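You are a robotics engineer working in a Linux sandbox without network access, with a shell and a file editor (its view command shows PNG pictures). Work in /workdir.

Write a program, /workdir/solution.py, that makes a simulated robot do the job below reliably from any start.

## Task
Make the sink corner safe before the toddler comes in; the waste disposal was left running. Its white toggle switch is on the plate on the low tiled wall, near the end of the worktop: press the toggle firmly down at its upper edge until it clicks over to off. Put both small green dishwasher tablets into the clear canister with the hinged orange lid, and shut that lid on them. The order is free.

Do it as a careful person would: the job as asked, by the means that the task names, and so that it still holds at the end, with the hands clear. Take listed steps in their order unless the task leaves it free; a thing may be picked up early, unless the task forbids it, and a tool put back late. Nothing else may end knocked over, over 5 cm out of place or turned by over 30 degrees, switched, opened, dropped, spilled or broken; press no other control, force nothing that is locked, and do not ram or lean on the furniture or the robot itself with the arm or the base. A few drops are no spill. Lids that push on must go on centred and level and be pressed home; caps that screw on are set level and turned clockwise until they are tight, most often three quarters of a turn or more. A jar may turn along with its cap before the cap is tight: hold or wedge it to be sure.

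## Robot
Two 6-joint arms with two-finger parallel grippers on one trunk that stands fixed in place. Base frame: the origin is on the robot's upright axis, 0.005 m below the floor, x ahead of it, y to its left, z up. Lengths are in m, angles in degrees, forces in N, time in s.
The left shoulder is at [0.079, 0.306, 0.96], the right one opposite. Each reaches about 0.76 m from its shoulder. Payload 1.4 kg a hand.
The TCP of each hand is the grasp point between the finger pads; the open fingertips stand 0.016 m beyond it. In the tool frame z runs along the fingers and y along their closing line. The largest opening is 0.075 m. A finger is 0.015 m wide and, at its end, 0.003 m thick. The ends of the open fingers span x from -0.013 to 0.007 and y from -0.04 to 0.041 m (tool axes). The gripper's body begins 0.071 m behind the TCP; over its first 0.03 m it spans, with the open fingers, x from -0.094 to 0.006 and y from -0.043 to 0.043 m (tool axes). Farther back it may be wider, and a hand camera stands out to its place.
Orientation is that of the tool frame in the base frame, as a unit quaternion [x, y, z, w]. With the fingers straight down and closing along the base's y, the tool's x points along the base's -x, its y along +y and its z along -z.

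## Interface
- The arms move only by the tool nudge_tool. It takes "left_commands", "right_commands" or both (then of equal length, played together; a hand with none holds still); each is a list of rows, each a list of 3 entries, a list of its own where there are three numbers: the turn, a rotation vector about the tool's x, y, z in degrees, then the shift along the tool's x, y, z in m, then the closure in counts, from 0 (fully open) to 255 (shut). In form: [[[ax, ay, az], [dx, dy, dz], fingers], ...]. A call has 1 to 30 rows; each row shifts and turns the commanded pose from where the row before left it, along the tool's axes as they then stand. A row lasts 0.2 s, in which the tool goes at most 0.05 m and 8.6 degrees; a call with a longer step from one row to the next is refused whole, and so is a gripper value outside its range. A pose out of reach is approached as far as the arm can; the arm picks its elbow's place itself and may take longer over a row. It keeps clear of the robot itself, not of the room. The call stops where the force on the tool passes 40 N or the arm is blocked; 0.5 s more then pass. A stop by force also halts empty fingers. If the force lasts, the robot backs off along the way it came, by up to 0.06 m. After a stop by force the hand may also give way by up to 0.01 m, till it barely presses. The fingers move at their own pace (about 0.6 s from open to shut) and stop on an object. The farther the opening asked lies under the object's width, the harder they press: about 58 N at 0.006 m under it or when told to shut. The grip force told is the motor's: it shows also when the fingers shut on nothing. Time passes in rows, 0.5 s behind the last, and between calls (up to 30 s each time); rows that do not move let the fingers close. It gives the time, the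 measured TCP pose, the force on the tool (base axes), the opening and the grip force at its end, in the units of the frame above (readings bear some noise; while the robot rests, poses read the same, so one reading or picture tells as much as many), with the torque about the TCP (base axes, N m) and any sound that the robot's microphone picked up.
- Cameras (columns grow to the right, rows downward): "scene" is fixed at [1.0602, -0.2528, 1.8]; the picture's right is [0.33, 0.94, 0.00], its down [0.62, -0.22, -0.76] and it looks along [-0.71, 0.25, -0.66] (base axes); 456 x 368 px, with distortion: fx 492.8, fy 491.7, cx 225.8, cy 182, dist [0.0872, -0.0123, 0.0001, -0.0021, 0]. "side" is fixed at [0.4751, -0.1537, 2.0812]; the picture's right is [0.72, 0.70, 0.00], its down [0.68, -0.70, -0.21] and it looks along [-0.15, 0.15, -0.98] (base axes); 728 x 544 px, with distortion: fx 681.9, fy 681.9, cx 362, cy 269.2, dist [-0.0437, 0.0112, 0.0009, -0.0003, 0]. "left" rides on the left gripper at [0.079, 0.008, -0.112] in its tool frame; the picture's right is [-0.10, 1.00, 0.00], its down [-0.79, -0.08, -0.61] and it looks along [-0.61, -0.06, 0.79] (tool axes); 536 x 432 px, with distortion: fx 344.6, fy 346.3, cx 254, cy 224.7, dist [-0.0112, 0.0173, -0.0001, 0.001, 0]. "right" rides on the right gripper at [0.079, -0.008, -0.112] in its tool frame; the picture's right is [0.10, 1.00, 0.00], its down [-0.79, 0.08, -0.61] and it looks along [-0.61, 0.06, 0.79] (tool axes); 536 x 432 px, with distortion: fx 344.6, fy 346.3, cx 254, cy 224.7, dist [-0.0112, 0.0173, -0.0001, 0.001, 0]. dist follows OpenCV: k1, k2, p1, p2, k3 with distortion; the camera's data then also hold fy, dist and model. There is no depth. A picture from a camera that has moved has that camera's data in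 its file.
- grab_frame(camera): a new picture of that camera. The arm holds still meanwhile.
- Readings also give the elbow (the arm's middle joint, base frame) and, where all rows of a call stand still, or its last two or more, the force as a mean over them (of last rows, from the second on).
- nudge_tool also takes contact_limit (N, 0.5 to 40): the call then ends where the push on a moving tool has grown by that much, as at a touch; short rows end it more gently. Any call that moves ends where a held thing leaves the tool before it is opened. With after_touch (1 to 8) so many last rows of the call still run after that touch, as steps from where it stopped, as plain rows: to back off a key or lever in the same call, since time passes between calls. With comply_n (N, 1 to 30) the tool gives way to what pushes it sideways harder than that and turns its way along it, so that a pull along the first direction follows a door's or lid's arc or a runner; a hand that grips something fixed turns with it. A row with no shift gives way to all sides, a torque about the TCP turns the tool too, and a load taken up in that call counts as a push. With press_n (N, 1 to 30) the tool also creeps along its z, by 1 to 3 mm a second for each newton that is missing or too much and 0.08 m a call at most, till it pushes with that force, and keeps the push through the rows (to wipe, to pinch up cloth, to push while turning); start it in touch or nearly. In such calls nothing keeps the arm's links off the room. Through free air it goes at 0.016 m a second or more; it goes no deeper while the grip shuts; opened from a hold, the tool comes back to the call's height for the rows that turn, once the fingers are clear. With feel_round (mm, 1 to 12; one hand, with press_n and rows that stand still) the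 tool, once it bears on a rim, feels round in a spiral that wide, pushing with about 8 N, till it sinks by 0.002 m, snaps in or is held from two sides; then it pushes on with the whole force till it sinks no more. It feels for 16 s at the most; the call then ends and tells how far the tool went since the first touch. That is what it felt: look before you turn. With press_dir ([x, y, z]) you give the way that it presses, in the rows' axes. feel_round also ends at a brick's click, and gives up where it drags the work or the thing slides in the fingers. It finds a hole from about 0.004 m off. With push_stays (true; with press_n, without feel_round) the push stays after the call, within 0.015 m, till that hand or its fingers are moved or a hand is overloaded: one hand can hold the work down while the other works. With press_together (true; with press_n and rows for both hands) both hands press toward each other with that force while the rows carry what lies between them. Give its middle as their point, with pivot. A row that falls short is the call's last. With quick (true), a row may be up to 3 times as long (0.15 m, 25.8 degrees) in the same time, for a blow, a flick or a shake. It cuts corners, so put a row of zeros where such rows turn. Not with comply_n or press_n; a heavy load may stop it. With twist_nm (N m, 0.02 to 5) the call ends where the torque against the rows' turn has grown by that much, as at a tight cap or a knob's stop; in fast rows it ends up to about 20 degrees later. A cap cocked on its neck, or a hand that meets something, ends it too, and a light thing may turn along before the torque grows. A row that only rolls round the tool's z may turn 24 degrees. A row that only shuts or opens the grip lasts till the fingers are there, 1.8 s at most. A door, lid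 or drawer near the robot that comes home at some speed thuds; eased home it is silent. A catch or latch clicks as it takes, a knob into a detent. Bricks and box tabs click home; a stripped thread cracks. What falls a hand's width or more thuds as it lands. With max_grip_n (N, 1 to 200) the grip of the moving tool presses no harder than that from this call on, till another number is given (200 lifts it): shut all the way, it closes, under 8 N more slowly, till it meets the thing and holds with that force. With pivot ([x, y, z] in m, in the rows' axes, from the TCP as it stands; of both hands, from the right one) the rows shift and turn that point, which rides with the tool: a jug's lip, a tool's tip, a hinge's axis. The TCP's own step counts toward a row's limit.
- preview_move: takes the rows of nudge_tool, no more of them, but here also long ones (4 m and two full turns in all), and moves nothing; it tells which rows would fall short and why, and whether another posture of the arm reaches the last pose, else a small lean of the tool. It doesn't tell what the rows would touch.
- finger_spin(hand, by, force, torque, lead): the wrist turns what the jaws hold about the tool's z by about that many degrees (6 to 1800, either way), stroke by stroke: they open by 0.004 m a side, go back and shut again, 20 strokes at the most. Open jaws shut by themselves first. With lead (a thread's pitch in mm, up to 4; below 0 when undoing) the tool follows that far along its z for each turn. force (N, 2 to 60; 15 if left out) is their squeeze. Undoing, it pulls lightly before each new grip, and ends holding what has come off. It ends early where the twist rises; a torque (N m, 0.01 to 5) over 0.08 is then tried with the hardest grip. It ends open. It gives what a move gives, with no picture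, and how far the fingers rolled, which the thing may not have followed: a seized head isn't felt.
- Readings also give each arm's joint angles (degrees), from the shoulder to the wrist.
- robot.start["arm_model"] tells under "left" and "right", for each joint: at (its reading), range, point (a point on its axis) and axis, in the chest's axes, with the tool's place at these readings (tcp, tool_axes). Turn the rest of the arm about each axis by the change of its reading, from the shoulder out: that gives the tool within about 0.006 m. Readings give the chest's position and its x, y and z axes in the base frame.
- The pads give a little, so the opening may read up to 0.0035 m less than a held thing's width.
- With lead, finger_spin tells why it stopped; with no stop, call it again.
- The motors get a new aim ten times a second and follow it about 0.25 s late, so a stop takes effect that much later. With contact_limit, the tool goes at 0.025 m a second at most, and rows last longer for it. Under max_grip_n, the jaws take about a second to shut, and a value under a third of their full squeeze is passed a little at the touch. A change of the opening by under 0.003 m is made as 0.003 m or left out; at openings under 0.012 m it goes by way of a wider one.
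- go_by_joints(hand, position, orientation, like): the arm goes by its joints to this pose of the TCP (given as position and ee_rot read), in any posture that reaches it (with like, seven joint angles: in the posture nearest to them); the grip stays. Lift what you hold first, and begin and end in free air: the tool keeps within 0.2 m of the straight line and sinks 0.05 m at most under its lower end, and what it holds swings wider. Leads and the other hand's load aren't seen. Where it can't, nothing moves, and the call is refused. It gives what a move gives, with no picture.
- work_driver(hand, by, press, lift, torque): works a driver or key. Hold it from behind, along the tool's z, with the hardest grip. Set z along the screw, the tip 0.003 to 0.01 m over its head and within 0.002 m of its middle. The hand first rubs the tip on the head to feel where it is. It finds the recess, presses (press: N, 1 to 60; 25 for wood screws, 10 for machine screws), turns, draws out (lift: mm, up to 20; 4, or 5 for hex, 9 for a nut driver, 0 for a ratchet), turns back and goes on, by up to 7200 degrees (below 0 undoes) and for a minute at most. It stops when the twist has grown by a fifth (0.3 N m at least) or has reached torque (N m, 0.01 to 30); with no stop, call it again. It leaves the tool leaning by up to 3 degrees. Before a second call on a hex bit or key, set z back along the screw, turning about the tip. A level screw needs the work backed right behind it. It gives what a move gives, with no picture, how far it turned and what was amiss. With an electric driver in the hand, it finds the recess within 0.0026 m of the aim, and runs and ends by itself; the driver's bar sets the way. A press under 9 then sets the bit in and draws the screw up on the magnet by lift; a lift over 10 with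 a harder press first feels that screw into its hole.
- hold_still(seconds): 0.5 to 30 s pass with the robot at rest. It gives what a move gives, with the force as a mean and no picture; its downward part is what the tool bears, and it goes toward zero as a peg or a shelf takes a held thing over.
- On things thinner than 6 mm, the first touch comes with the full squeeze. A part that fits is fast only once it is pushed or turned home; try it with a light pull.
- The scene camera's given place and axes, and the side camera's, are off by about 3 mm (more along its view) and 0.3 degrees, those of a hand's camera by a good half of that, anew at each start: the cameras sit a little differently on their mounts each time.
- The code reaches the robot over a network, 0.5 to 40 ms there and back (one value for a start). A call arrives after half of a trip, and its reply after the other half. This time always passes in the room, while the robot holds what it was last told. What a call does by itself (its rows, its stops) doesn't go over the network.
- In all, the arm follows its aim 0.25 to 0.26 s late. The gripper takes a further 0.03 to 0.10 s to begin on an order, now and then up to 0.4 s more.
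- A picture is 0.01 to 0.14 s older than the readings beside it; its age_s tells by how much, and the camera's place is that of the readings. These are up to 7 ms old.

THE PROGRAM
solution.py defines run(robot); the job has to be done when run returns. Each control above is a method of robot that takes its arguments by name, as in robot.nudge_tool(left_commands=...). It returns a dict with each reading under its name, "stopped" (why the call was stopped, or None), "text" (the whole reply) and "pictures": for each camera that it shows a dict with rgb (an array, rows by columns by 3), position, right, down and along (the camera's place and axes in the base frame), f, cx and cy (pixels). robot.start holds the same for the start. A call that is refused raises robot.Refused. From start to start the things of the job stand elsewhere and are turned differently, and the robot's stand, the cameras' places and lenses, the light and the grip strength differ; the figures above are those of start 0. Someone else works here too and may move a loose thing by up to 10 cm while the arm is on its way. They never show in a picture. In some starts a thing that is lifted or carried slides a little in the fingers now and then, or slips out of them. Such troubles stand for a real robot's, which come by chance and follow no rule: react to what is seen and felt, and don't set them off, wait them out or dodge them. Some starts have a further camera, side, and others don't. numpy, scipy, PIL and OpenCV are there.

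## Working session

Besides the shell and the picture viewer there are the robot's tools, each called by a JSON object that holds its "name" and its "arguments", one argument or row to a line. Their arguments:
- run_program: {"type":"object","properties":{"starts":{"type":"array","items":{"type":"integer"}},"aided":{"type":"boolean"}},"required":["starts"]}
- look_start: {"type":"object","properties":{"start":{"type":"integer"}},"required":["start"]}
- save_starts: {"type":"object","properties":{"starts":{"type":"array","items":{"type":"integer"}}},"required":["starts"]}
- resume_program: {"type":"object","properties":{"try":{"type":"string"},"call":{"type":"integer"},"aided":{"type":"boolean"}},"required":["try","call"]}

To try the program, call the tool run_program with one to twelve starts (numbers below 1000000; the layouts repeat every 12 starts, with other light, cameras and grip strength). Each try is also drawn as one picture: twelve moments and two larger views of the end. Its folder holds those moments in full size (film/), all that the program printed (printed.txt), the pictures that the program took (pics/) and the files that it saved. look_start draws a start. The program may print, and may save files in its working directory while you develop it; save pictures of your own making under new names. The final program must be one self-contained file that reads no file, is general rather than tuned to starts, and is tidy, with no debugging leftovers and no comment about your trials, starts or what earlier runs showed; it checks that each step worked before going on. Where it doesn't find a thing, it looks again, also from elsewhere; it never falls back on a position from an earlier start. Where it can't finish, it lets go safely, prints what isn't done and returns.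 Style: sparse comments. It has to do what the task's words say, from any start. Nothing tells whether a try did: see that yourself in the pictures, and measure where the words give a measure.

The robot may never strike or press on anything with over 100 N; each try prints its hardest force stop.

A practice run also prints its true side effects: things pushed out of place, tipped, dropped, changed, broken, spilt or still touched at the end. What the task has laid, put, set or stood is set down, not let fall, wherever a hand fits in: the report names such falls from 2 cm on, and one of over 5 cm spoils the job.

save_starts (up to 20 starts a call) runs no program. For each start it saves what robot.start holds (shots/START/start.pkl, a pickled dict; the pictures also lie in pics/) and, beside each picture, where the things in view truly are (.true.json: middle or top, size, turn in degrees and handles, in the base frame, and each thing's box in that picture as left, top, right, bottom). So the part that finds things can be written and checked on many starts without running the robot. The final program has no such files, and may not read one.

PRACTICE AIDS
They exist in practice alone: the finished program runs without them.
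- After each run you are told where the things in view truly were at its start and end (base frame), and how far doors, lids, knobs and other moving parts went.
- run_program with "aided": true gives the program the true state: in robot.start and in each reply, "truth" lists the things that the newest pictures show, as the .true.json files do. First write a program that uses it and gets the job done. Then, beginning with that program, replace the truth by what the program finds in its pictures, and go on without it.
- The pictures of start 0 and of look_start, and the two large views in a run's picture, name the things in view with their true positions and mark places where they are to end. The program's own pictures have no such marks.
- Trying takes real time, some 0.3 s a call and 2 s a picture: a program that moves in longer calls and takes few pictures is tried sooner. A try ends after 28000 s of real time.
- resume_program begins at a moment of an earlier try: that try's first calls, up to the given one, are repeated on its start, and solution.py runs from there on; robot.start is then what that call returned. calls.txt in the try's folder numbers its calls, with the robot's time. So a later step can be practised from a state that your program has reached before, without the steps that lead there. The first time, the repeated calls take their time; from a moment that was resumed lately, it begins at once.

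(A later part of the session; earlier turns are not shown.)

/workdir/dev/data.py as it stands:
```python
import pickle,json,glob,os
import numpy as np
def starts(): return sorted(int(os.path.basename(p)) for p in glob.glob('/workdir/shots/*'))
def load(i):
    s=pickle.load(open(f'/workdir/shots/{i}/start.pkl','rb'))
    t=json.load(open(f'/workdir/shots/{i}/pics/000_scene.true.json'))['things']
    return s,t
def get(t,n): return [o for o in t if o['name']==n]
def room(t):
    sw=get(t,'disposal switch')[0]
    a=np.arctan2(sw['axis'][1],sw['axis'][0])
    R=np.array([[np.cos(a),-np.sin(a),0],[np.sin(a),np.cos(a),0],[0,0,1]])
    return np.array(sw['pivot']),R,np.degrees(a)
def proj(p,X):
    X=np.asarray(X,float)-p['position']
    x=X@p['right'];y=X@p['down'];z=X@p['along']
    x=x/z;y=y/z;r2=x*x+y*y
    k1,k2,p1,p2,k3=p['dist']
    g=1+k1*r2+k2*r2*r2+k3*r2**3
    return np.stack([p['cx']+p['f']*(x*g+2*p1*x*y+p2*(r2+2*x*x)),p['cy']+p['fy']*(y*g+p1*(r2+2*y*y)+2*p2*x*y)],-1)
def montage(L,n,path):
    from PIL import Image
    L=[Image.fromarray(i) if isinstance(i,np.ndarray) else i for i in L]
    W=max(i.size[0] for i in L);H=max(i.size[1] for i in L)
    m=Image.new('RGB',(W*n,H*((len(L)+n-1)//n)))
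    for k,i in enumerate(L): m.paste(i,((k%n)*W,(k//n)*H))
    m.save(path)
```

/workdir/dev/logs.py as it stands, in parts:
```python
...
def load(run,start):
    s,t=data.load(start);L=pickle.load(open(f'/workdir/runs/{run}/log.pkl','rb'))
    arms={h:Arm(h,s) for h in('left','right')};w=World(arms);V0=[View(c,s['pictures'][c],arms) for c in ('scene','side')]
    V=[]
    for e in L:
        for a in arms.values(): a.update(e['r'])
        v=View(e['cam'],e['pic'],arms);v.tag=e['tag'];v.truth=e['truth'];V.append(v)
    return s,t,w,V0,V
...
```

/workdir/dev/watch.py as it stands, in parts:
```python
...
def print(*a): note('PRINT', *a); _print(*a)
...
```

```bash
cd /workdir/runs && grep -E 'plan Grasp right' 012_start5/notes.txt | grep -v '99.0' | cut -c1-175 | sed -n '3,6p'; cat > ../dev/moved.py <<'E'
import pickle,sys,numpy as np
for run in sys.argv[1:]:
    L=pickle.load(open(f'/workdir/runs/{run}/log.pkl','rb'));last={};lk={};out=[]
    for k,(n,kw,d) in enumerate(L):
        for o in d.get('truth',[]):
            if o['name'] in('vacuum canister','pacifier','bottle nipple'):
                c=np.array(o['centre']);nm=o['name']
                if nm in last and np.abs(c-last[nm]).max()>.0015: out.append(f"{lk[nm]}-{k} {nm[-8:]} {((c-last[nm])*1e3).round().astype(int).tolist()}");last[nm]=c
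                last.setdefault(nm,c);lk[nm]=k
    print(run,'; '.join(out))
E
python3 ../dev/moved.py 012_start{5,1,2,23}; grep -n -B8 'as expected' 012_start5/notes.txt | cut -c1-170; sed -n '/^156 /,/^200 /p' 012_start5/notes.txt | grep -v 'tablet?' | cut -c1-150 | head -50
```

```text
156   287 plan Grasp right 0.1 [-1.571, 0.445, -0.035, 0.0, 0.445] [0.  0.  0.1 0.  0.  0.3 0.  0.1 0.  0.  0.  0.  0. ]
168   307 plan Grasp right 0.1 [-1.571, 0.447, -0.016, 0.0, 0.447] [0.  0.  0.  0.  0.  0.3 0.  0.1 0.  0.  0.  0.  0. ]
201   356 plan Grasp right 0.1 [-1.571, 0.449, -0.0, -0.0, 0.448] [0.  0.  0.  0.  0.  0.3 0.  0.  0.  0.  0.  0.  0. ]
233   400 plan Grasp right 0.0 [-1.571, 0.444, -0.05, 0.0, 0.444] [0.  0.  0.1 0.  0.  0.  0.  0.2 0.  0.  0.  0.  0. ]
012_start5 227-228 pacifier [7, -10, 2]; 468-469 pacifier [-9, 10, 0]; 469-470 pacifier [-3, 3, 0]; 1008-1009 canister [-11, 12, -1]; 1008-1009 pacifier [-10, 8, 0]
012_start1 166-167 canister [-2, 0, 0]; 184-185 pacifier [10, -4, 2]
012_start2 
012_start23 
154-156   287 plan Grasp left 0.0 [-3.141, 0.449, -0.035, 0.0, 0.45] [0.  0.  0.1 0.  0.  0.  0.  0.1 0.  0.  0.  0.  0. ]
155-156   287 plan Grasp right 0.1 [-1.571, 0.445, -0.035, 0.0, 0.445] [0.  0.  0.1 0.  0.  0.3 0.  0.1 0.  0.  0.  0.  0. ]
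156-161   305   grip right 56 55.5 
157-161   305   settled [0, -1, 2] trim 0.0
158-164   305   see room ok sup 26 sh 0.68 sur 5 [26.]
159-164   305   see canister ok sup 110 sh 0.55 sur 0 [50. 60.  0.] at [26, 221, -22] yaw 75 lid 99.9 err [0, 1, 2] truelid 100.0
160-164   305   see tablet NO sup 20 sh 0.45 sur 6 [20.] at [162, 494, -109] in tool [-238, -91, 196]
161-164   305   grip right 56 55.5 
162:165   307 PRINT store_tablets: the tablet does not lie as expected
156   287   see room ok sup 49 sh 0.61 sur 0 [49.]
156   287   see canister ok sup 119 sh 0.55 sur 0 [50. 61.  8.] at [26, 221, -21] yaw 75 lid 99.9 err [1, 2, 2] truelid 100.0
156   287 observed True loose [[-111, 416, -108]] stored [[52, 214, -98]]
156   287 plan Deposit left 4.1 [2.262, 0.402, 0.841, -0.007, -0.034, 0.032, -0.273, 0.707] [0.7 1.  0.9 0.  0.2 0.5 0.9 0.8 0.  0.3]
156   287 plan Deposit right 1.2 [2.53, -0.38, -0.843, 0.005, -0.018, 0.017, -0.281, -0.258] [0.3 0.5 0.6 0.1 0.4 0.3 0.4 0.3 0.  0.1]
156   287 plan Grasp left 0.0 [-3.141, 0.449, -0.035, 0.0, 0.45] [0.  0.  0.1 0.  0.  0.  0.  0.1 0.  0.  0.  0.  0. ]
156   287 plan Grasp right 0.1 [-1.571, 0.445, -0.035, 0.0, 0.445] [0.  0.  0.1 0.  0.  0.3 0.  0.1 0.  0.  0.  0.  0. ]
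161   305   grip right 56 55.5 
161   305   settled [0, -1, 2] trim 0.0
164   305   see room ok sup 26 sh 0.68 sur 5 [26.]
164   305   see canister ok sup 110 sh 0.55 sur 0 [50. 60.  0.] at [26, 221, -22] yaw 75 lid 99.9 err [0, 1, 2] truelid 100.0
164   305   see tablet NO sup 20 sh 0.45 sur 6 [20.] at [162, 494, -109] in tool [-238, -91, 196]
164   305   grip right 56 55.5 
165   307 PRINT store_tablets: the tablet does not lie as expected
168   307   see room ok sup 25 sh 0.67 sur 1 [25.]
168   307   see canister ok sup 108 sh 0.54 sur 0 [49. 59.  0.] at [26, 221, -22] yaw 75 lid 99.9 err [1, 1, 2] truelid 100.0
168   307 observed True loose [[-110, 415, -107]] stored [[52, 214, -98]]
168   307 plan Deposit left 4.2 [2.27, 0.408, 0.823, -0.008, -0.033, 0.032, -0.267, 0.727] [0.8 1.  0.9 0.  0.1 0.5 0.9 0.9 0.  0.3]
168   307 plan Deposit right 1.1 [2.557, -0.348, -0.871, 0.003, -0.019, 0.014, -0.297, -0.256] [0.3 0.4 0.7 0.1 0.4 0.2 0.4 0.2 0.  0.1]
168   307 plan Grasp left 0.0 [-3.141, 0.447, -0.017, -0.0, 0.453] [0.  0.  0.  0.  0.  0.  0.  0.1 0.  0.  0.  0.  0. ]
168   307 plan Grasp right 0.1 [-1.571, 0.447, -0.016, 0.0, 0.447] [0.  0.  0.  0.  0.  0.3 0.  0.1 0.  0.  0.  0.  0. ]
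173   324   grip left 56 55.5 
174   325   settled [-1, 1, 1] trim [-0.1  0.3 -0.2 -0.1  0.2  0.1]
177   325   see room ok sup 42 sh 0.60 sur 1 [42.]
177   325   see canister ok sup 114 sh 0.54 sur 1 [49. 61.  3.] at [26, 221, -21] yaw 75 lid 99.9 err [1, 1, 2] truelid 100.0
177   325   see tablet ok sup 27 sh 0.56 sur 4 [27.] at [-106, 416, -105] in tool [-4, 3, 76]
179   329   settled [0, 0, 1] trim [-0.2  0.8  0.1 -0.6 -0.3 -0.4]
180   329   see tablet ok sup 25 sh 0.45 sur 0 [25.] at [-107, 416, -105] in tool [0, 0, 33]
182   332   settled [0, -1, 0] trim [-0.1  0.8  0.5 -0.9 -0.2 -0.4]
183   332   see tablet ok sup 24 sh 0.50 sur 0 [24.] at [-107, 416, -106] in tool [0, 0, 13]
184   335   grip left 0 25.5 true tablet in tool [-2, 1, 12]
186   339 plan Deposit left 4.0 [2.256, 0.405, 0.828, -0.007, -0.035, 0.03, -0.276, 0.712] [0.7 1.  0.9 0.  0.3 0.5 0.8 0.8 0.  0.3]
186   339 plan Deposit right 1.2 [2.557, -0.351, -0.872, 0.003, -0.019, 0.014, -0.3, -0.267] [0.3 0.4 0.6 0.1 0.4 0.2 0.4 0.2 0.  0.1]
186   339 plan SetDown left 0.0 [2.631, 0.019, -0.078, -0.105, 0.412] [0.  0.  0.  0.  0.  0.  0.1 0.  0.1]
191   344   see room ok sup 28 sh 0.67 sur 0 [28.]
191   344   see canister ok sup 121 sh 0.56 sur 0 [50. 61. 10.] at [26, 221, -22] yaw 75 lid 99.9 err [1, 1, 2] truelid 100.0
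191   344 observed True loose [] stored [[52, 214, -98]]
191   344   grip left 0 25.2 true tablet in tool [1, -1, 15]
192   346   settled [-1, 1, 1] trim [ 0.   0.2  0.1 -0.9  0.2 -0.3]
194   349   settled [0, -1, -1] trim [ 0.1  0.3  0.8 -1.2  0.3 -0.3]
195   351   settled [0, -1, 2] trim [ 0.1  0.3  0.8 -1.2  0.3 -0.3]
196   352   grip left 38 38.4 true tablet in tool [0, 1, 14]
198   356   grip left 60 60.3 
201   356   see room NO sup 18 sh 0.60 sur 0 [18.]
201   356   see canister ok sup 112 sh 0.55 sur 0 [49. 61.  1.] at [26, 221, -22] yaw 75 lid 99.9 err [1, 1, 2] truelid 100.0
201   356 observed True loose [[-102, 414, -106]] stored [[52, 214, -98]]
201   356 plan Deposit left 4.2 [2.266, 0.4, 0.839, -0.007, -0.033, 0.032, -0.273, 0.709] [0.7 1.  0.9 0.  0.2 0.5 0.9 0.8 0.  0.3]
201   356 plan Deposit right 1.2 [2.535, -0.37, -0.851, 0.004, -0.018, 0.017, -0.285, -0.263] [0.3 0.4 0.6 0.1 0.4 0.3 0.4 0.3 0.  0.1]
201   356 plan Grasp left 0.0 [3.141, 0.45, -0.0, -0.0, 0.448] [0. 0. 0. 0. 0. 0. 0. 0. 0. 0. 0. 0. 0.]
201   356 plan Grasp right 0.1 [-1.571, 0.449, -0.0, -0.0, 0.448] [0.  0.  0.  0.  0.  0.3 0.  0.  0.  0.  0.  0.  0. ]
```

```bash
cd /workdir/dev && export OMP_NUM_THREADS=1 OPENBLAS_NUM_THREADS=1 && sed -n '/^16[0-9] /,$p' ../runs/012_start1/notes.txt | cut -c1-150; python3 - <<'E'
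import data,numpy as np,pickle
np.set_printoptions(precision=3,suppress=True,linewidth=200)
for i in range(24):
    s,t=data.load(i);o,R,yaw=data.room(t);m=data.get(t,'drying mat')[0];p=data.get(t,'pacifier')
    k=[k for k in m if 'corner' in k][0]
    print(i,(((np.array(m[k])-o)@R)[:,:2]*1e3).round().astype(int).ravel(),[(((x['centre']-o)@R*1e3).round().astype(int).tolist(),x['tilt']) for x in p],[((x['centre']-o)@R*1e3).round().astype(int)[:2].tolist() for x in data.get(t,'dishwasher tablet')])
for run in ('012_start1','012_start5'):
    L=pickle.load(open(f'/workdir/runs/{run}/log.pkl','rb'));last=None
    for k,(n,kw,d) in enumerate(L):
        for o in data.get(d.get('truth',[]),'pacifier'):
            if last is None or abs(o['tilt']-last['tilt'])>2 or abs(o['yaw']-last['yaw'])>3: print(run,k,o['centre'],o['tilt'],o['yaw'],o['size']);last=o
E
```

```text
162   278   see room ok sup 48 sh 0.73 sur 3 [48.]
162   278   see canister ok sup 138 sh 0.50 sur 1 [66. 51. 21.] at [-73, 282, -20] yaw 265 lid 99.9 err [0, -4, 2] truelid 100.0
162   278 observed True loose [] stored [[-80, 256, -97], [-70, 299, -98]]
166   282   settled [1, 0, -1] trim [-0.2  1.  -1.  -0.1 -0.2 -0.5]
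168   292 PRINT    heard 168 thud
172   293   see room ok sup 31 sh 0.42 sur 1 [31.]
172   293   see canister ok sup 158 sh 0.54 sur 10 [68. 73. 16.] at [-73, 282, -21] yaw 265 lid -0.8 err [2, -4, 1] truelid -0.0
172   293 observed True loose [] stored [[-79, 256, -97], [-70, 299, -98]]
172   293 plan Press left 0.0 [2.514, 0.055, 1.882, -0.006, 0.116] [0. 0. 0. 0. 0. 0. 0.]
172   293 plan Press right 0.0 [2.588, -0.058, -1.735, -0.008, 0.112] [0. 0. 0. 0. 0. 0. 0.]
172   293   grip left 0 0.0 
178   307   see room ok sup 76 sh 0.85 sur 3 [76.]
178   307   see canister ok sup 154 sh 0.52 sur 6 [68. 49. 37.] at [-72, 283, -20] yaw 265 lid -1.4 err [3, -3, 3] truelid -0.0
178   307 observed True loose [] stored [[-78, 256, -97], [-69, 299, -98]]
182   313   settled [0, 0, -2] trim [-0.  -0.7 -0.5  0.3  0.1 -0.1]
190   336   grip left 75 74.9 
193   336   see room ok sup 116 sh 0.69 sur 5 [116.]
193   336   see canister ok sup 192 sh 0.58 sur 3 [71. 56. 65.] at [-73, 283, -20] yaw 265 lid -0.9 err [3, -2, 3] truelid -0.0
193   336 observed True loose [] stored [[-79, 257, -96], [-69, 300, -97]]
0 [-149  228  218  197  229  397 -135  417] [] [[117, 451], [43, 505]]
1 [-136  406 -136  217  218  206  212  398] [] [[70, 469], [-84, 526]]
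2 [-144  216  222  195  234  389 -138  418] [] [[217, 524], [9, 451]]
3 [-132  406 -150  222  227  208  216  406] [] [[110, 514], [-101, 521]]
4 [-148  419 -190  225  186  211  176  412] [([145, 290, -90], 0)] [[118, 463], [-98, 467]]
5 [-125  204  223  194  236  387 -140  405] [([181, 271, -92], 12)] [[163, 494], [75, 463]]
6 [-122  200  217  191  235  391 -140  400] [] [[183, 528], [19, 472]]
7 [-129  413 -143  216  233  209  219  408] [([189, 283, -91], 0)] [[229, 518], [37, 515]]
8 [-148  225  223  205  227  403 -114  421] [] [[56, 530], [-142, 473]]
9 [-148  213  224  196  236  396 -142  415] [([192, 274, -90], 0)] [[229, 529], [-73, 498]]
10 [-136  206  225  198  233  398 -145  408] [] [[153, 507], [50, 526]]
11 [-149  225  218  201  221  400 -141  404] [] [[181, 522], [-46, 444]]
12 [-148  228  218  197  229  397 -135  417] [] [[117, 451], [43, 505]]
13 [-138  216  218  204  212  400 -138  405] [([167, 276, -90], 0)] [[68, 470], [-87, 526]]
14 [-144  214  222  195  233  390 -139  416] [([181, 273, -92], 13)] [[216, 523], [9, 452]]
15 [-146  228  232  206  221  405 -103  414] [] [[110, 514], [-101, 521]]
16 [-128  407 -149  214  227  202  226  396] [([186, 283, -91], 1)] [[121, 463], [-94, 468]]
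17 [-126  211  223  195  237  387 -139  412] [([181, 272, -92], 12)] [[163, 494], [75, 463]]
18 [-139  399 -124  198  216  191  234  390] [([181, 266, -90], 0)] [[184, 529], [20, 471]]
19 [-129  412 -143  216  232  213  218  406] [] [[229, 517], [38, 514]]
20 [-148  225  224  206  226  404 -115  421] [] [[56, 530], [-142, 473]]
21 [-149  214  224  196  236  396 -142  415] [([192, 276, -90], 0)] [[229, 529], [-73, 498]]
22 [-140  208  224  197  233  397 -145  410] [] [[153, 507], [50, 526]]
23 [-157  237  215  199  222  399 -137  419] [] [[179, 523], [-47, 445]]
012_start1 5 [0.794, -0.04, 0.943] 14 99.0 [0.046, 0.044, 0.039]
012_start1 185 [0.804, -0.044, 0.945] 2 107.0 [0.046, 0.044, 0.039]
012_start5 0 [0.699, -0.028, 0.942] 12 92.0 [0.046, 0.044, 0.039]
012_start5 228 [0.706, -0.038, 0.944] 0 73.0 [0.046, 0.044, 0.039]
012_start5 469 [0.697, -0.028, 0.944] 0 79.0 [0.046, 0.044, 0.039]
```

```bash
cd /workdir && ls && wc -l src/* && cat src/a_head.py src/b_shapes.py src/c_arm.py
```

```text
dev
pics
runs
shots
solution.py
src
start0
   78 src/a_head.py
  133 src/b_shapes.py
  118 src/c_arm.py
  199 src/d_vision.py
  311 src/e_world.py
  108 src/f_space.py
  278 src/g_moves.py
  105 src/h_driver.py
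  311 src/i_job.py
 1641 total
"""Switches the waste disposal off, puts both dishwasher tablets into the canister and shuts its lid.

Poses are 4 x 4 matrices, lengths metres, angles radians. Known shapes are fitted to the
pictures, and every approach is corrected by the hand's own camera.
"""
from functools import reduce

import cv2
import numpy as np
from numpy.linalg import inv, norm
from scipy.spatial.distance import cdist
from scipy.spatial.transform import Rotation

DEG = np.pi / 180
X, Y, Z = np.eye(3)
RNG = np.random.default_rng(0)


class Trouble(Exception):
    """A step did not work out."""


class NoWay(Trouble):
    """No free way leads to a posture."""


# ---------------------------------------------------------------- geometry

def unit(v):
    v = np.asarray(v, float)
    return v / (norm(v, axis=-1, keepdims=True) + 1e-12)


def pose(position=(0, 0, 0), rotation=np.eye(3)):
    position = np.asarray(position, float)
    T = np.zeros(np.broadcast_shapes(position.shape[:-1], rotation.shape[:-2]) + (4, 4))
    T[..., :3, :3], T[..., :3, 3], T[..., 3, 3] = rotation, position, 1
    return T


def shift(x, y, z):
    return pose(np.stack(np.broadcast_arrays(x, y, z), -1))


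def turn(axis, angle=1.0):
    vector = np.asarray(angle, float)[..., None] * axis
    matrix = Rotation.from_rotvec(vector.reshape(-1, 3)).as_matrix()
    return pose(rotation=matrix.reshape(vector.shape + (3,)))


def turn_of(T):
    return Rotation.from_matrix(T[..., :3, :3].reshape(-1, 3, 3)).as_rotvec().reshape(T.shape[:-2] + (3,))


def upright(state):
    return pose(state[..., :3]) @ turn(Z, state[..., 3])


def axes(z, x):
    z = unit(z)
    x = unit(x - z * np.sum(x * z, -1, keepdims=True))
    z = np.broadcast_to(z, x.shape)
    return np.stack([x, np.cross(z, x), z], -1)


def at(T):
    return T[..., :3, 3]


def apply(T, points):
    points = np.asarray(points, float)
    if points.ndim == 1:
        return T[..., :3, :3] @ points + at(T)
    return points @ np.swapaxes(T[..., :3, :3], -1, -2) + at(T)[..., None, :]


def wrap(angle, period=2 * np.pi):
    return (angle + period / 2) % period - period / 2


# ---------------------------------------------------------------- shapes
# Room frame: origin in the toggle's pivot, x along the wall away from the worktop's end, y out of the wall.

TOP, END, FRONT = -0.116, -0.165, 0.546
MAT = [-0.15, 0.2, TOP, 0.23, 0.41, -0.112]
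RACK = [0.255, 0.0, TOP, 1.0, 0.26, 0.15]
FURNITURE = np.array([
    MAT, RACK,
    [END, -0.01, -1.1, 2.0, FRONT, TOP],           # worktop
    [-0.153, -0.125, -1.1, 2.0, -0.006, 0.1],      # low wall
    [-0.076, -0.01, -0.039, 0.024, 0.0, 0.039],    # switch plate
    [END, -0.6, 0.076, 2.0, 0.011, 0.108],         # raised top
    [-0.16, -0.6, 0.1, 0.01, -0.02, 0.55],         # shelf riser
    [0.0, -0.6, 0.1, 0.35, -0.14, 0.4],            # cups and kettle
    [0.37, 0.25, TOP, 1.0, 0.39, 0.15],            # bottles
    [0.17, 0.06, TOP, 0.24, 0.135, -0.055],        # bottle nipple
    [0.155, 0.245, TOP, 0.22, 0.315, -0.07],       # pacifier
    [-0.14, 0.5, -0.4, 0.5, 0.565, -0.2],          # dishwasher controls
    [-0.13, 0.5, -0.38, 0.5, 0.62, -0.27],         # dishwasher handle
    [-2.0, -0.7, -1.1, -0.53, -0.17, 1.0],         # pantry
    [-2.0, -1.0, -1.1, 2.0, -0.54, 1.0],           # wall
])


def room_edges():
    """Rows of: point, tangent, way to the brighter side (none for a dark joint), surface normal."""
    tiles, under, dark = -0.0064, TOP - 0.02, 0 * X
    tops = [((END, 0, TOP), (END, FRONT, TOP), X, Z), ((END, FRONT, TOP), (0.7, FRONT, TOP), -Y, Z),
            ((END, 0, under), (END, FRONT, under), Z, -5 * X), ((END, FRONT, under), (0.7, FRONT, under), Z, 5 * Y),
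            ((END, -0.4, 0.107), (END, 0.01, 0.107), X, Z), ((END, 0.01, 0.107), (0.4, 0.01, 0.107), Z - Y, Y)]
    wall = [((-0.0755, -0.001, -0.0385), (0.0235, -0.001, -0.0385), Z, Y),
            ((-0.0755, tiles, 0.0385), (0.0235, tiles, 0.0385), -Z, Y),
            ((-0.0755, -0.001, -0.0385), (-0.0755, -0.001, 0.0385), X, Y),
            ((0.0235, -0.001, -0.0385), (0.0235, -0.001, 0.0385), -X, Y),
            ((-0.1513, tiles, -0.11), (-0.1513, tiles, 0.07), X, Y),
            ((0.145, tiles, -0.035), (0.145, tiles, 0.035), dark, Y)]
    wall += [((a, tiles, z), (b, tiles, z), dark, Y)
             for z in (-0.037, 0.0387) for a, b in ((-0.15, -0.085), (0.03, 0.25))]
    wall += [((x, tiles, a), (x, tiles, b), dark, Y)
             for x in (-0.0827, 0.0693, 0.221) for a, b in ((-0.112, -0.042), (0.042, 0.07))]
    rows = []
    for lines, pitch in ((tops, 0.016), (wall, 0.009)):
        for a, b, bright, normal in lines:
            span = np.subtract(b, a)
            points = np.linspace(a, b, 2 * int(norm(span) / pitch) + 1)[1::2]
            rows += [np.r_[p, unit(span), bright, normal] for p in points]
    return np.array(rows)


ROOM_EDGES = room_edges()


class Prism:
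    """An upright block with rounded corners; its outline may be padded all round."""

    def __init__(self, middle, half, corner, heights, coloured=False, hinged=False, pitch=0.009, padding=0):
        self.middle, self.half, self.corner, self.heights = middle, half, corner, heights
        self.coloured, self.hinged, self.padding = coloured, hinged, padding
        arc = np.linspace(0.01, 0.99, 5) if corner else [0.5]
        angles = np.concatenate([(k + np.array(arc)) * np.pi / 2 for k in range(4)])
        rays = np.c_[np.cos(angles), np.sin(angles), 0 * angles]
        ring = np.r_[middle, 0] + np.sign(rays) * (np.r_[half, 0] - corner) + corner * rays
        following = np.roll(ring, -1, 0)
        outward = unit(np.cross(following - ring, Z))
        self.normals = np.r_[outward, [-Z, Z]]
        self.offsets = np.r_[np.sum(outward * ring, 1), -heights[0], heights[1]]
        lines = [(a + z * Z, b + z * Z) for z in heights for a, b in zip(ring, following) if norm(b - a) > 0.0015]
        lines += [(a + heights[0] * Z, a + heights[1] * Z) for a in ring]
        self.edges = np.array([np.r_[p, unit(b - a)] for a, b in lines
                               for p in np.linspace(a, b, 2 * max(1, round(norm(b - a) / pitch)) + 1)[1::2]])

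    def outline(self, x, y):
        dx = np.abs(x - self.middle[0]) - (self.half[0] - self.corner)
        dy = np.abs(y - self.middle[1]) - (self.half[1] - self.corner)
        return beyond(dx, dy) - self.corner

    def distance(self, x, y, z):
        return beyond(self.outline(x, y), np.maximum(self.heights[0] - z, z - self.heights[1]))

    def hit(self, origin, rays):
        """How far along each ray the block begins."""
        slope = rays @ self.normals.T + 1e-15
        t = (self.offsets - self.normals @ origin) / slope
        enter, leave = np.where(slope < 0, t, 0).max(-1), np.where(slope > 0, t, np.inf).min(-1)
        return np.where(enter < leave, enter, np.inf)


def beyond(*gaps):
    """Signed distance to a box, from the signed distances along its axes."""
    return np.sqrt(sum(np.maximum(g, 0) ** 2 for g in gaps)) + np.minimum(reduce(np.maximum, gaps), 0)


def box_distance(points, boxes):
    x = np.ascontiguousarray(np.moveaxis(points, -1, 0), np.float32)
    return np.min([beyond(*(np.maximum(box[k] - x[k], x[k] - box[k + 3]) for k in range(3)))
                   for box in np.float32(boxes)], 0)


# Canister frame: origin in the middle of the rim, hinge on the +y side. Hinged parts are given from the hinge.
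HINGE, DEPTH, FLOOR, WIDE_OPEN = 0.066, 0.088, -0.084, 100 * DEG
BOWL = Prism((0, 0), (0.0625, 0.065), 0.025, (-DEPTH, 0))
HOLLOW = Prism((0, 0), (0.058, 0.0605), 0.024, (FLOOR, 1))
LID = [
    Prism((0, -0.069), (0.0647, 0.0638), 0.03, (0, 0.012), True, True),
    Prism((0, -0.069), (0.0614, 0.0605), 0.0265, (0.012, 0.0146), True, True),
    Prism((0, -0.141), (0.0213, 0.0135), 0, (0.0053, 0.0128), True, True),           # tab
    Prism((0, 0), (0.035, 0.004), 0, (-0.004, 0.004), True, True),                   # hinge
    Prism((0, 0.066), (0.0304, 0.0024), 0, (-0.03, 0), True),                        # hinge plate
    Prism((0, -0.0555), (0.0214, 0.0214), 0.0214, (0.081, 0.0905), True, True),      # pump knob
    Prism((0, -0.0555), (0.007, 0.007), 0.007, (0.045, 0.081), False, True),         # pump rod
    Prism((0, -0.0555), (0.022, 0.022), 0.022, (0.0146, 0.045), False, True),        # pump body
    Prism((0.036, -0.099), (0.009, 0.009), 0.009, (0.0146, 0.022), False, True),     # release button
    Prism((-0.036, -0.099), (0.005, 0.005), 0.005, (0.0146, 0.028), False, True),    # indicator peg
]

TOGGLE = Prism((0, 0.017), (0.005, 0.007), 0, (-0.0035, 0.0035), pitch=0.002)

THICK = 0.015
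TABLET = [Prism((0, 0), (0.0153, 0.0103), 0, (0.0045, 0.0048), True, pitch=0.003, padding=0.0027),
          Prism((0, 0), (0.0153, 0.0103), 0, (-0.0048, -0.0009), pitch=0.003, padding=0.0027)]
TABLET_HALF = np.array([0.018, 0.013, THICK / 2])
TABLET_CORNERS = TABLET_HALF * [(x, y, z) for x in (-1, 1) for y in (-1, 1) for z in (-1, 1)]
TABLET_RESTS = [pose(), turn(X, np.pi), turn(X, np.pi / 2), turn(Y, np.pi / 2)]


def lid_pose(angle):
    return shift(0, HINGE, 0) @ turn(-X, angle)


def lid_distance(coordinates):
    return np.min([part.distance(*coordinates) for part in LID if part.hinged], 0)


# ---------------------------------------------------------------- arms

OPEN = 0.075
FOLDED = np.array([0, -35, 125, 30, 0, 0]) * DEG
TIP = np.array([0.0, 0, 0.013])
WRIST = np.array([-0.044, 0, -0.1663])
SHOULDER, UPPER, FORE, CRANK, NECK = 0.02, 0.264, 0.245, 0.06, 0.074


def beads(first, last, count):
    return np.linspace(first, last, count)


LINK_BALLS = [beads((0, 0, 0.09, 0.045), (0, 0, UPPER, 0.055), 4),
              beads((-CRANK, 0, 0.03, 0.05), (-CRANK, 0, FORE, 0.04), 6),
              beads((-0.04, 0, 0.025, 0.035), (-0.065, 0, NECK, 0.042), 2)]
PALM_BALLS = np.concatenate([
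    beads((-0.044, 0, -0.178, 0.04), (-0.044, 0, -0.103, 0.032), 4), [(-0.072, 0, -0.1, 0.025)],
    *[beads((-0.003, y, -0.078, 0.009), (-0.085, y, -0.078, 0.009), 4) for y in (-0.036, 0.036)],
    beads((-0.003, 0, -0.123, 0.0075), (0.066, 0, -0.123, 0.0075), 7), [(0.089, 0, -0.123, 0.021)]])
FINGER_BALLS = np.array([
    (0.003, 0.0015, 0.0135, 0.003), (-0.005, 0.0015, 0.0135, 0.003), (0.0025, 0.002, 0.006, 0.004),
    (-0.013, 0.002, 0.005, 0.004), (0.002, 0.003, -0.003, 0.005), (-0.02, 0.003, -0.004, 0.005),
    (0.001, 0.005, -0.013, 0.006), (-0.028, 0.004, -0.013, 0.006), (0, 0.008, -0.024, 0.008),
    (-0.019, 0.006, -0.022, 0.008), (-0.037, 0.005, -0.024, 0.008), (-0.001, 0.011, -0.038, 0.01),
    (-0.025, 0.01, -0.039, 0.01), (-0.048, 0.008, -0.038, 0.01), (-0.002, 0.015, -0.055, 0.012),
    (-0.03, 0.014, -0.056, 0.012), (-0.06, 0.014, -0.055, 0.012), (-0.084, 0.014, -0.063, 0.013)])
BODY = slice(0, sum(map(len, LINK_BALLS)) + len(PALM_BALLS))
FINGERS = slice(BODY.stop, BODY.stop + 2 * len(FINGER_BALLS))
FINGER_CORNERS = np.array([
    (0.005, 0, 0.017), (-0.007, 0, 0.017), (0.005, 0.004, 0.017), (0.007, 0, -0.075), (0.007, 0.024, -0.058),
    (0.007, 0.024, -0.075), (-0.075, 0, -0.056), (-0.094, 0, -0.075), (-0.094, 0.024, -0.075)])


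class Arm:
    """Joint values are: base yaw, three pitches, wrist yaw, roll."""

    def __init__(self, name, start):
        model = start["arm_model"][name]
        self.name = name
        self.sign = np.sign(model["axis"][0][2])
        self.base = np.array(start["chest position"]) + [*model["point"][0][:2], model["point"][1][2]]
        self.low, self.high = np.sort([self.joints(ends) for ends in np.transpose(model["range"])], 0)
        self.low[2] = np.arctan2(CRANK, FORE) + 2 * DEG
        self.update(start)
        self.mount = inv(self.read_pose) @ camera_pose(start["pictures"][name])
        self.command, self.aim, self.trim, self.opening = self.read_pose, self.read, 0, OPEN
        self.home, self.held, self.held_up = FOLDED, None, None

    def joints(self, angles):
        a = np.array(angles, float)
        return np.array([self.sign * a[0], a[1], a[3], a[4], self.sign * (a[5] - 90), self.sign * a[6]]) * DEG

    def update(self, reply):
        self.read = self.joints(reply[self.name + "_joint angles"])
        rotation = Rotation.from_quat(reply[self.name + "_ee_rot"]).as_matrix()
        self.read_pose = pose(reply[self.name + "_position"], rotation)
        self.width = reply[self.name + "_width"]

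    @property
    def gripping(self):
        return self.opening == 0 and 0.009 < self.width < 0.047

    def take(self, tool, tablet):
        self.held, self.held_up = inv(tool) @ tablet, tool[2, :3]
        self.held[1, 3] = 0

    def links(self, q):
        upper = pose(self.base) @ turn(Z, q[..., 0]) @ shift(SHOULDER, 0, 0) @ turn(Y, q[..., 1])
        fore = upper @ shift(0, 0, UPPER) @ turn(Y, q[..., 2])
        neck = fore @ shift(-CRANK, 0, FORE) @ turn(Y, q[..., 3])
        return upper, fore, neck, neck @ shift(0, 0, NECK) @ turn(X, q[..., 4]) @ turn(Z, q[..., 5]) @ pose(-WRIST)

    def forward(self, q):
        return self.links(q)[3]

    def inverse(self, T):
        """Joint values for a pose; out of reach, the elbow's value falls below its range."""
        wrist = apply(T, WRIST) - self.base
        yaw = np.arctan2(wrist[..., 1], wrist[..., 0])
        R = turn(-Z, yaw) @ T
        pitch = np.arctan2(R[..., 0, 2], R[..., 2, 2])
        out = np.hypot(wrist[..., 0], wrist[..., 1]) - SHOULDER - NECK * np.sin(pitch)
        up = wrist[..., 2] - NECK * np.cos(pitch)
        fore = np.hypot(CRANK, FORE)
        cosine = (out ** 2 + up ** 2 - UPPER ** 2 - fore ** 2) / (2 * UPPER * fore)
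        bend = np.arccos(np.clip(cosine, -1, 1))
        shoulder = np.arctan2(out, up) - np.arctan2(fore * np.sin(bend), UPPER + fore * np.cos(bend))
        elbow = bend + np.arctan2(CRANK, FORE)
        return np.stack([yaw, shoulder, elbow - np.maximum(cosine - 1, 0), wrap(pitch - shoulder - elbow),
                         np.arcsin(np.clip(-R[..., 1, 2], -1, 1)), np.arctan2(R[..., 1, 0], R[..., 1, 1])], -1)

    def slack(self, q):
        """How far the joints are from their limits; a nearly straight elbow leaves little reach to spare."""
        bend = q[..., 2] - self.low[2]
        return np.minimum(np.minimum(q - self.low, self.high - q).min(-1), 0.7 * bend ** 2)

    def aimed(self, point, angles, local=TIP):
        """The pose with a point of the tool at the given point; pitch, yaw and roll count from the arm's plane."""
        x, y, _ = np.moveaxis(point - self.base, -1, 0)
        return (pose(point) @ turn(Z, np.arctan2(y, x)) @ turn(Y, angles[..., 0]) @ turn(X, angles[..., 1])
                @ turn(Z, angles[..., 2]) @ pose(-local))

    def balls(self, q, width):
        """Centres and radii of balls that cover the arm, its fingers and a held tablet."""
        finger = FINGER_BALLS + [0, width / 2, 0, 0]
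        hand = np.r_[PALM_BALLS, finger, finger * [1, -1, 1, 1]]
        if self.held is not None:
            hand = np.r_[hand, np.c_[apply(self.held, TABLET_CORNERS), np.zeros(8)]]
        groups = LINK_BALLS + [hand]
        centres = [apply(T, group[:, :3]) for T, group in zip(self.links(q), groups)]
        return np.concatenate(centres, -2), np.concatenate(groups)[:, 3]


def camera_pose(picture):
    return pose(picture["position"], axes(picture["along"], np.array(picture["right"])))
```

```bash
cd /workdir && cat src/d_vision.py
```

```text
# ---------------------------------------------------------------- pictures

class View:
    """An undistorted picture, with the arms' readings at its time."""

    def __init__(self, name, picture, arms):
        self.name, self.arm = name, arms.get(name)
        self.postures = [(arm, arm.read.copy(), arm.width) for arm in arms.values()]
        self.focal = np.array([picture["f"], picture.get("fy", picture["f"])])
        self.centre = np.array([picture["cx"], picture["cy"]])
        lens = np.r_[np.c_[np.diag(self.focal), self.centre], [Z]], np.array(picture.get("dist", [0] * 5), float)
        rgb = np.ascontiguousarray(picture["rgb"])
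        self.rgb = cv2.undistort(rgb, *lens).astype(np.float32)
        self.pose = camera_pose(picture)
        valid = cv2.undistort(np.full(rgb.shape[:2], 255, np.uint8), *lens)
        if self.arm:
            self.read = self.arm.read.copy()
            self.mount = inv(self.arm.forward(self.read)) @ self.pose
            finger = FINGER_CORNERS + [0, self.arm.width / 2, 0]
            rail = [(0.003, y, z) for y in (-0.045, 0.045) for z in (-0.062, -0.1)]
            for part in (finger, finger * [1, -1, 1], rail):
                corners = self.pixels(apply(inv(self.arm.mount), part))
                cv2.fillConvexPoly(valid, cv2.convexHull(corners.astype(np.int32)), 0)
        self.valid = (cv2.erode(valid, np.ones((9, 9), np.uint8), borderValue=0) > 250).astype(np.float32)
        self.fields = {}

    def pixels(self, points):
        return np.clip(points[..., :2] / np.maximum(points[..., 2:], 1e-3) * self.focal + self.centre, -9999, 9999)

    def channel(self, colour):
        red, green, blue = np.moveaxis(self.rgb, 2, 0)
        if colour == "orange":
            return 5 * (red - green) / np.sqrt(red + green + 40)
        if colour == "green":
            return np.maximum(8 * (green - 0.7 * red - 0.3 * blue) / np.sqrt(red + green + 40), -2)
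        return np.log((red + green + blue) / 3 + 25) / 0.012

    def edge(self, colour, blur, pixels, normals, joint):
        """Strength of the expected edge or dark line at the pixels, and of any such thing there."""
        if (colour, blur) not in self.fields:
            dy, dx = np.gradient(cv2.GaussianBlur(self.channel(colour), (0, 0), blur) * blur)
            dxy, dxx = np.gradient(1.5 * blur * dx)
            dyy = np.gradient(1.5 * blur * dy, axis=0)
            self.fields[colour, blur] = [np.dstack(d) * self.valid[..., None] for d in ((dx, dy), (dxx, dxy, dyy))]
        slopes, bends = self.fields[colour, blur]
        nx, ny = normals[..., 0], normals[..., 1]
        dx, dy = np.moveaxis(sample(slopes, pixels), -1, 0)
        wanted, whole = dx * nx + dy * ny, np.sqrt(dx * dx + dy * dy)
        if joint.any():
            dxx, dxy, dyy = np.moveaxis(sample(bends, pixels), -1, 0)
            wanted = np.where(joint, dxx * nx * nx + 2 * dxy * nx * ny + dyy * ny * ny, wanted)
            whole = np.where(joint, np.sqrt(dxx * dxx + 2 * dxy * dxy + dyy * dyy), whole)
        return wanted, whole


def sample(image, pixels):
    grid = pixels.astype(np.float32).reshape(-1, pixels.shape[-2], 2)
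    return cv2.remap(image, grid, None, cv2.INTER_LINEAR).reshape(pixels.shape[:-1] + image.shape[2:])


class Thing:
    """Something whose outline can be fitted: the room, the canister or a tablet."""

    def __init__(self, name, colour, parts=()):
        self.name, self.colour, self.parts = name, colour, parts


class Tablet(Thing):
    """A tablet at a spot of the room frame, resting on one of its faces."""

    def __init__(self, spot, yaw, rest=pose()):
        super().__init__("tablet", "green", TABLET)
        self.spot, self.yaw, self.rest = spot, yaw, rest

    @property
    def place(self):
        return upright(np.r_[self.spot, self.yaw]) @ self.rest

    def apart(self, others):
        return all(norm(self.spot - other.spot) > 0.023 for other in others)


ROOM = Thing("room", "grey")
CANISTER = Thing("canister", "orange", LID)


class Outline:
    """The edges of a thing that one view should show in a given state of the world."""

    def __init__(self, world, thing, view, state):
        self.world, self.thing, self.view = world, thing, view
        frames = world.frames(thing, state)
        eye = at(world.camera(view, state))
        eyes = [apply(inv(T), eye) for T in frames]
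        if thing is ROOM:
            rows, hinged = ROOM_EDGES, np.zeros(len(ROOM_EDGES), bool)
            weight = np.clip(6 * np.sum(unit(eyes[0] - rows[:, :3]) * rows[:, 9:], 1) - 1, 0, 1)
        else:
            rows, hinged = self.colour_borders(frames, eye, eyes)
            weight = np.ones(len(rows))
        self.rows, self.hinged, self.weight = rows, hinged, weight
        self.joint = ~rows[:, 6:9].any(1)
        self.side = np.ones(len(rows))
        if len(rows):
            pixels, normals = self.trace(state)
            inward = self.project(state, rows[:, :3] + 1e-3 * rows[:, 6:9])[0] - pixels
            self.side = np.where(np.sum(inward * normals, 1) < 0, -1, 1)

    def colour_borders(self, frames, eye, eyes):
        parts = self.thing.parts
        rows = np.concatenate([part.edges for part in parts])
        hinged = np.concatenate([[part.hinged] * len(part.edges) for part in parts])
        T = np.array(frames)[hinged.astype(int)]
        rays = rows[:, :3] - np.array(eyes)[hinged.astype(int)]
        across = unit(np.cross(rays, rows[:, 3:]))
        rays = np.einsum("nij,snj->sni", T[:, :3, :3], np.array([rays + 5e-5 * across, rays - 5e-5 * across]))
        depth = np.array([p.hit(eyes[p.hinged], rays @ frames[p.hinged][:3, :3]) for p in parts])
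        coloured = np.array([p.coloured for p in parts])[depth.argmin(0)] & np.isfinite(depth.min(0))
        border = coloured[0] != coloured[1]
        inward = np.where(coloured[0, :, None], across, -across)
        rows[:, :3] += inward * [[-p.padding if p.coloured else p.padding] for p in parts for _ in p.edges]
        return np.c_[rows, inward][border], hinged[border]

    def project(self, states, *point_sets):
        to_camera = inv(self.world.camera(self.view, states))
        frames = [to_camera @ T for T in self.world.frames(self.thing, states)]
        return [self.view.pixels(self.carry(frames, points)) for points in point_sets or [self.rows[:, :3]]]

    def carry(self, frames, points):
        moved = apply(frames[0], points)
        if self.hinged.any():
            moved[..., self.hinged, :] = apply(frames[1], points[self.hinged])
        return moved

    def trace(self, states):
        pixels, ahead = self.project(states, self.rows[:, :3], self.rows[:, :3] + 1e-3 * self.rows[:, 3:6])
        return pixels, unit(ahead - pixels)[..., ::-1] * [1, -1] * self.side[:, None]

    def hide(self, state):
        """Drops what lies outside the picture or behind an arm or the lid."""
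        if len(self.rows):
            points = self.carry(self.world.frames(self.thing, state), self.rows[:, :3])
            shown = sample(self.view.valid, self.project(state)[0]) > 0.9
            self.weight = self.weight * (shown & self.world.in_sight(self.view, points, self.thing))
        return self

    def score(self, states, blur):
        wanted, whole = self.view.edge(self.thing.colour, blur, *self.trace(states), self.joint)
        return (wanted / (whole + 1) * np.abs(wanted) / (whole + 1e-6)) @ self.weight

    def match(self, state, reach):
        """For each point the nearby edge in the picture, its normal, and how good it is."""
        pixels, normals = self.trace(state)
        steps = np.linspace(-2.5, 2.5, 31) * reach
        wanted, whole = self.view.edge(self.thing.colour, 1, pixels + steps[:, None, None] * normals,
                                       normals, self.joint)
        peak = (wanted >= np.roll(wanted, 1, 0)) & (wanted > np.roll(wanted, -1, 0)) & (wanted > 0)
        peak[[0, -1]] = False
        merit = peak * (wanted / (whole + 1)) ** 2 * np.exp(-0.5 * (steps[:, None] / reach) ** 2)
        best, each = merit.argmax(0), np.arange(len(pixels))
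        before, top, after = (wanted[best + k, each] for k in (-1, 0, 1))
        between = np.clip(0.5 * (after - before) / np.maximum(2 * top - before - after, 1e-9), -0.5, 0.5)
        offset = steps[best] + (steps[1] - steps[0]) * between
        return pixels + offset[:, None] * normals, normals, merit[best, each] * self.weight


class Fit:
    """The state that best explains a thing's edges in some views, given a prior."""

    def __init__(self, world, thing, views, state, mean, cov, reaches=(4, 3, 2, 1.5, 1.5)):
        self.thing = thing
        used = world.involved(thing, views)
        prior = inv(cov[np.ix_(used, used)])
        nudges = np.r_[np.zeros((1, len(state))), 1e-5 * np.eye(len(state))[used]]
        state = state.copy()
        for reach in reaches:
            info, pull = prior.copy(), prior @ (mean - state)[used]
            self.matched, self.expected = np.zeros(len(views)), np.zeros(len(views))
            for k, view in enumerate(views):
                outline = Outline(world, thing, view, state).hide(state)
                if outline.weight.any():
                    found, normals, merit = outline.match(state, reach)
                    miss = np.sum((outline.project(state + nudges)[0] - found) * normals, -1)
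                    slope = (miss[1:] - miss[0]) / 1e-5
                    weighted = slope * merit / (1.3 * reach) ** 2
                    info, pull = info + weighted @ slope.T, pull - weighted @ miss[0]
                    self.matched[k], self.expected[k] = merit.sum(), outline.weight.sum()
            state[used] += np.linalg.solve(info, pull)
        change = (state - mean)[used]
        gain = cov[:, used] @ prior
        self.state = mean + gain @ change
        self.cov = cov - gain @ (cov[np.ix_(used, used)] - inv(info)) @ gain.T
        self.cov = (self.cov + self.cov.T) / 2
        self.surprise = change @ prior @ change
        self.support = self.matched.sum()
        self.share = self.support / max(self.expected.sum(), 1)
        self.merit = self.support - 0.2 * self.expected.sum() - 0.1 * self.surprise
```

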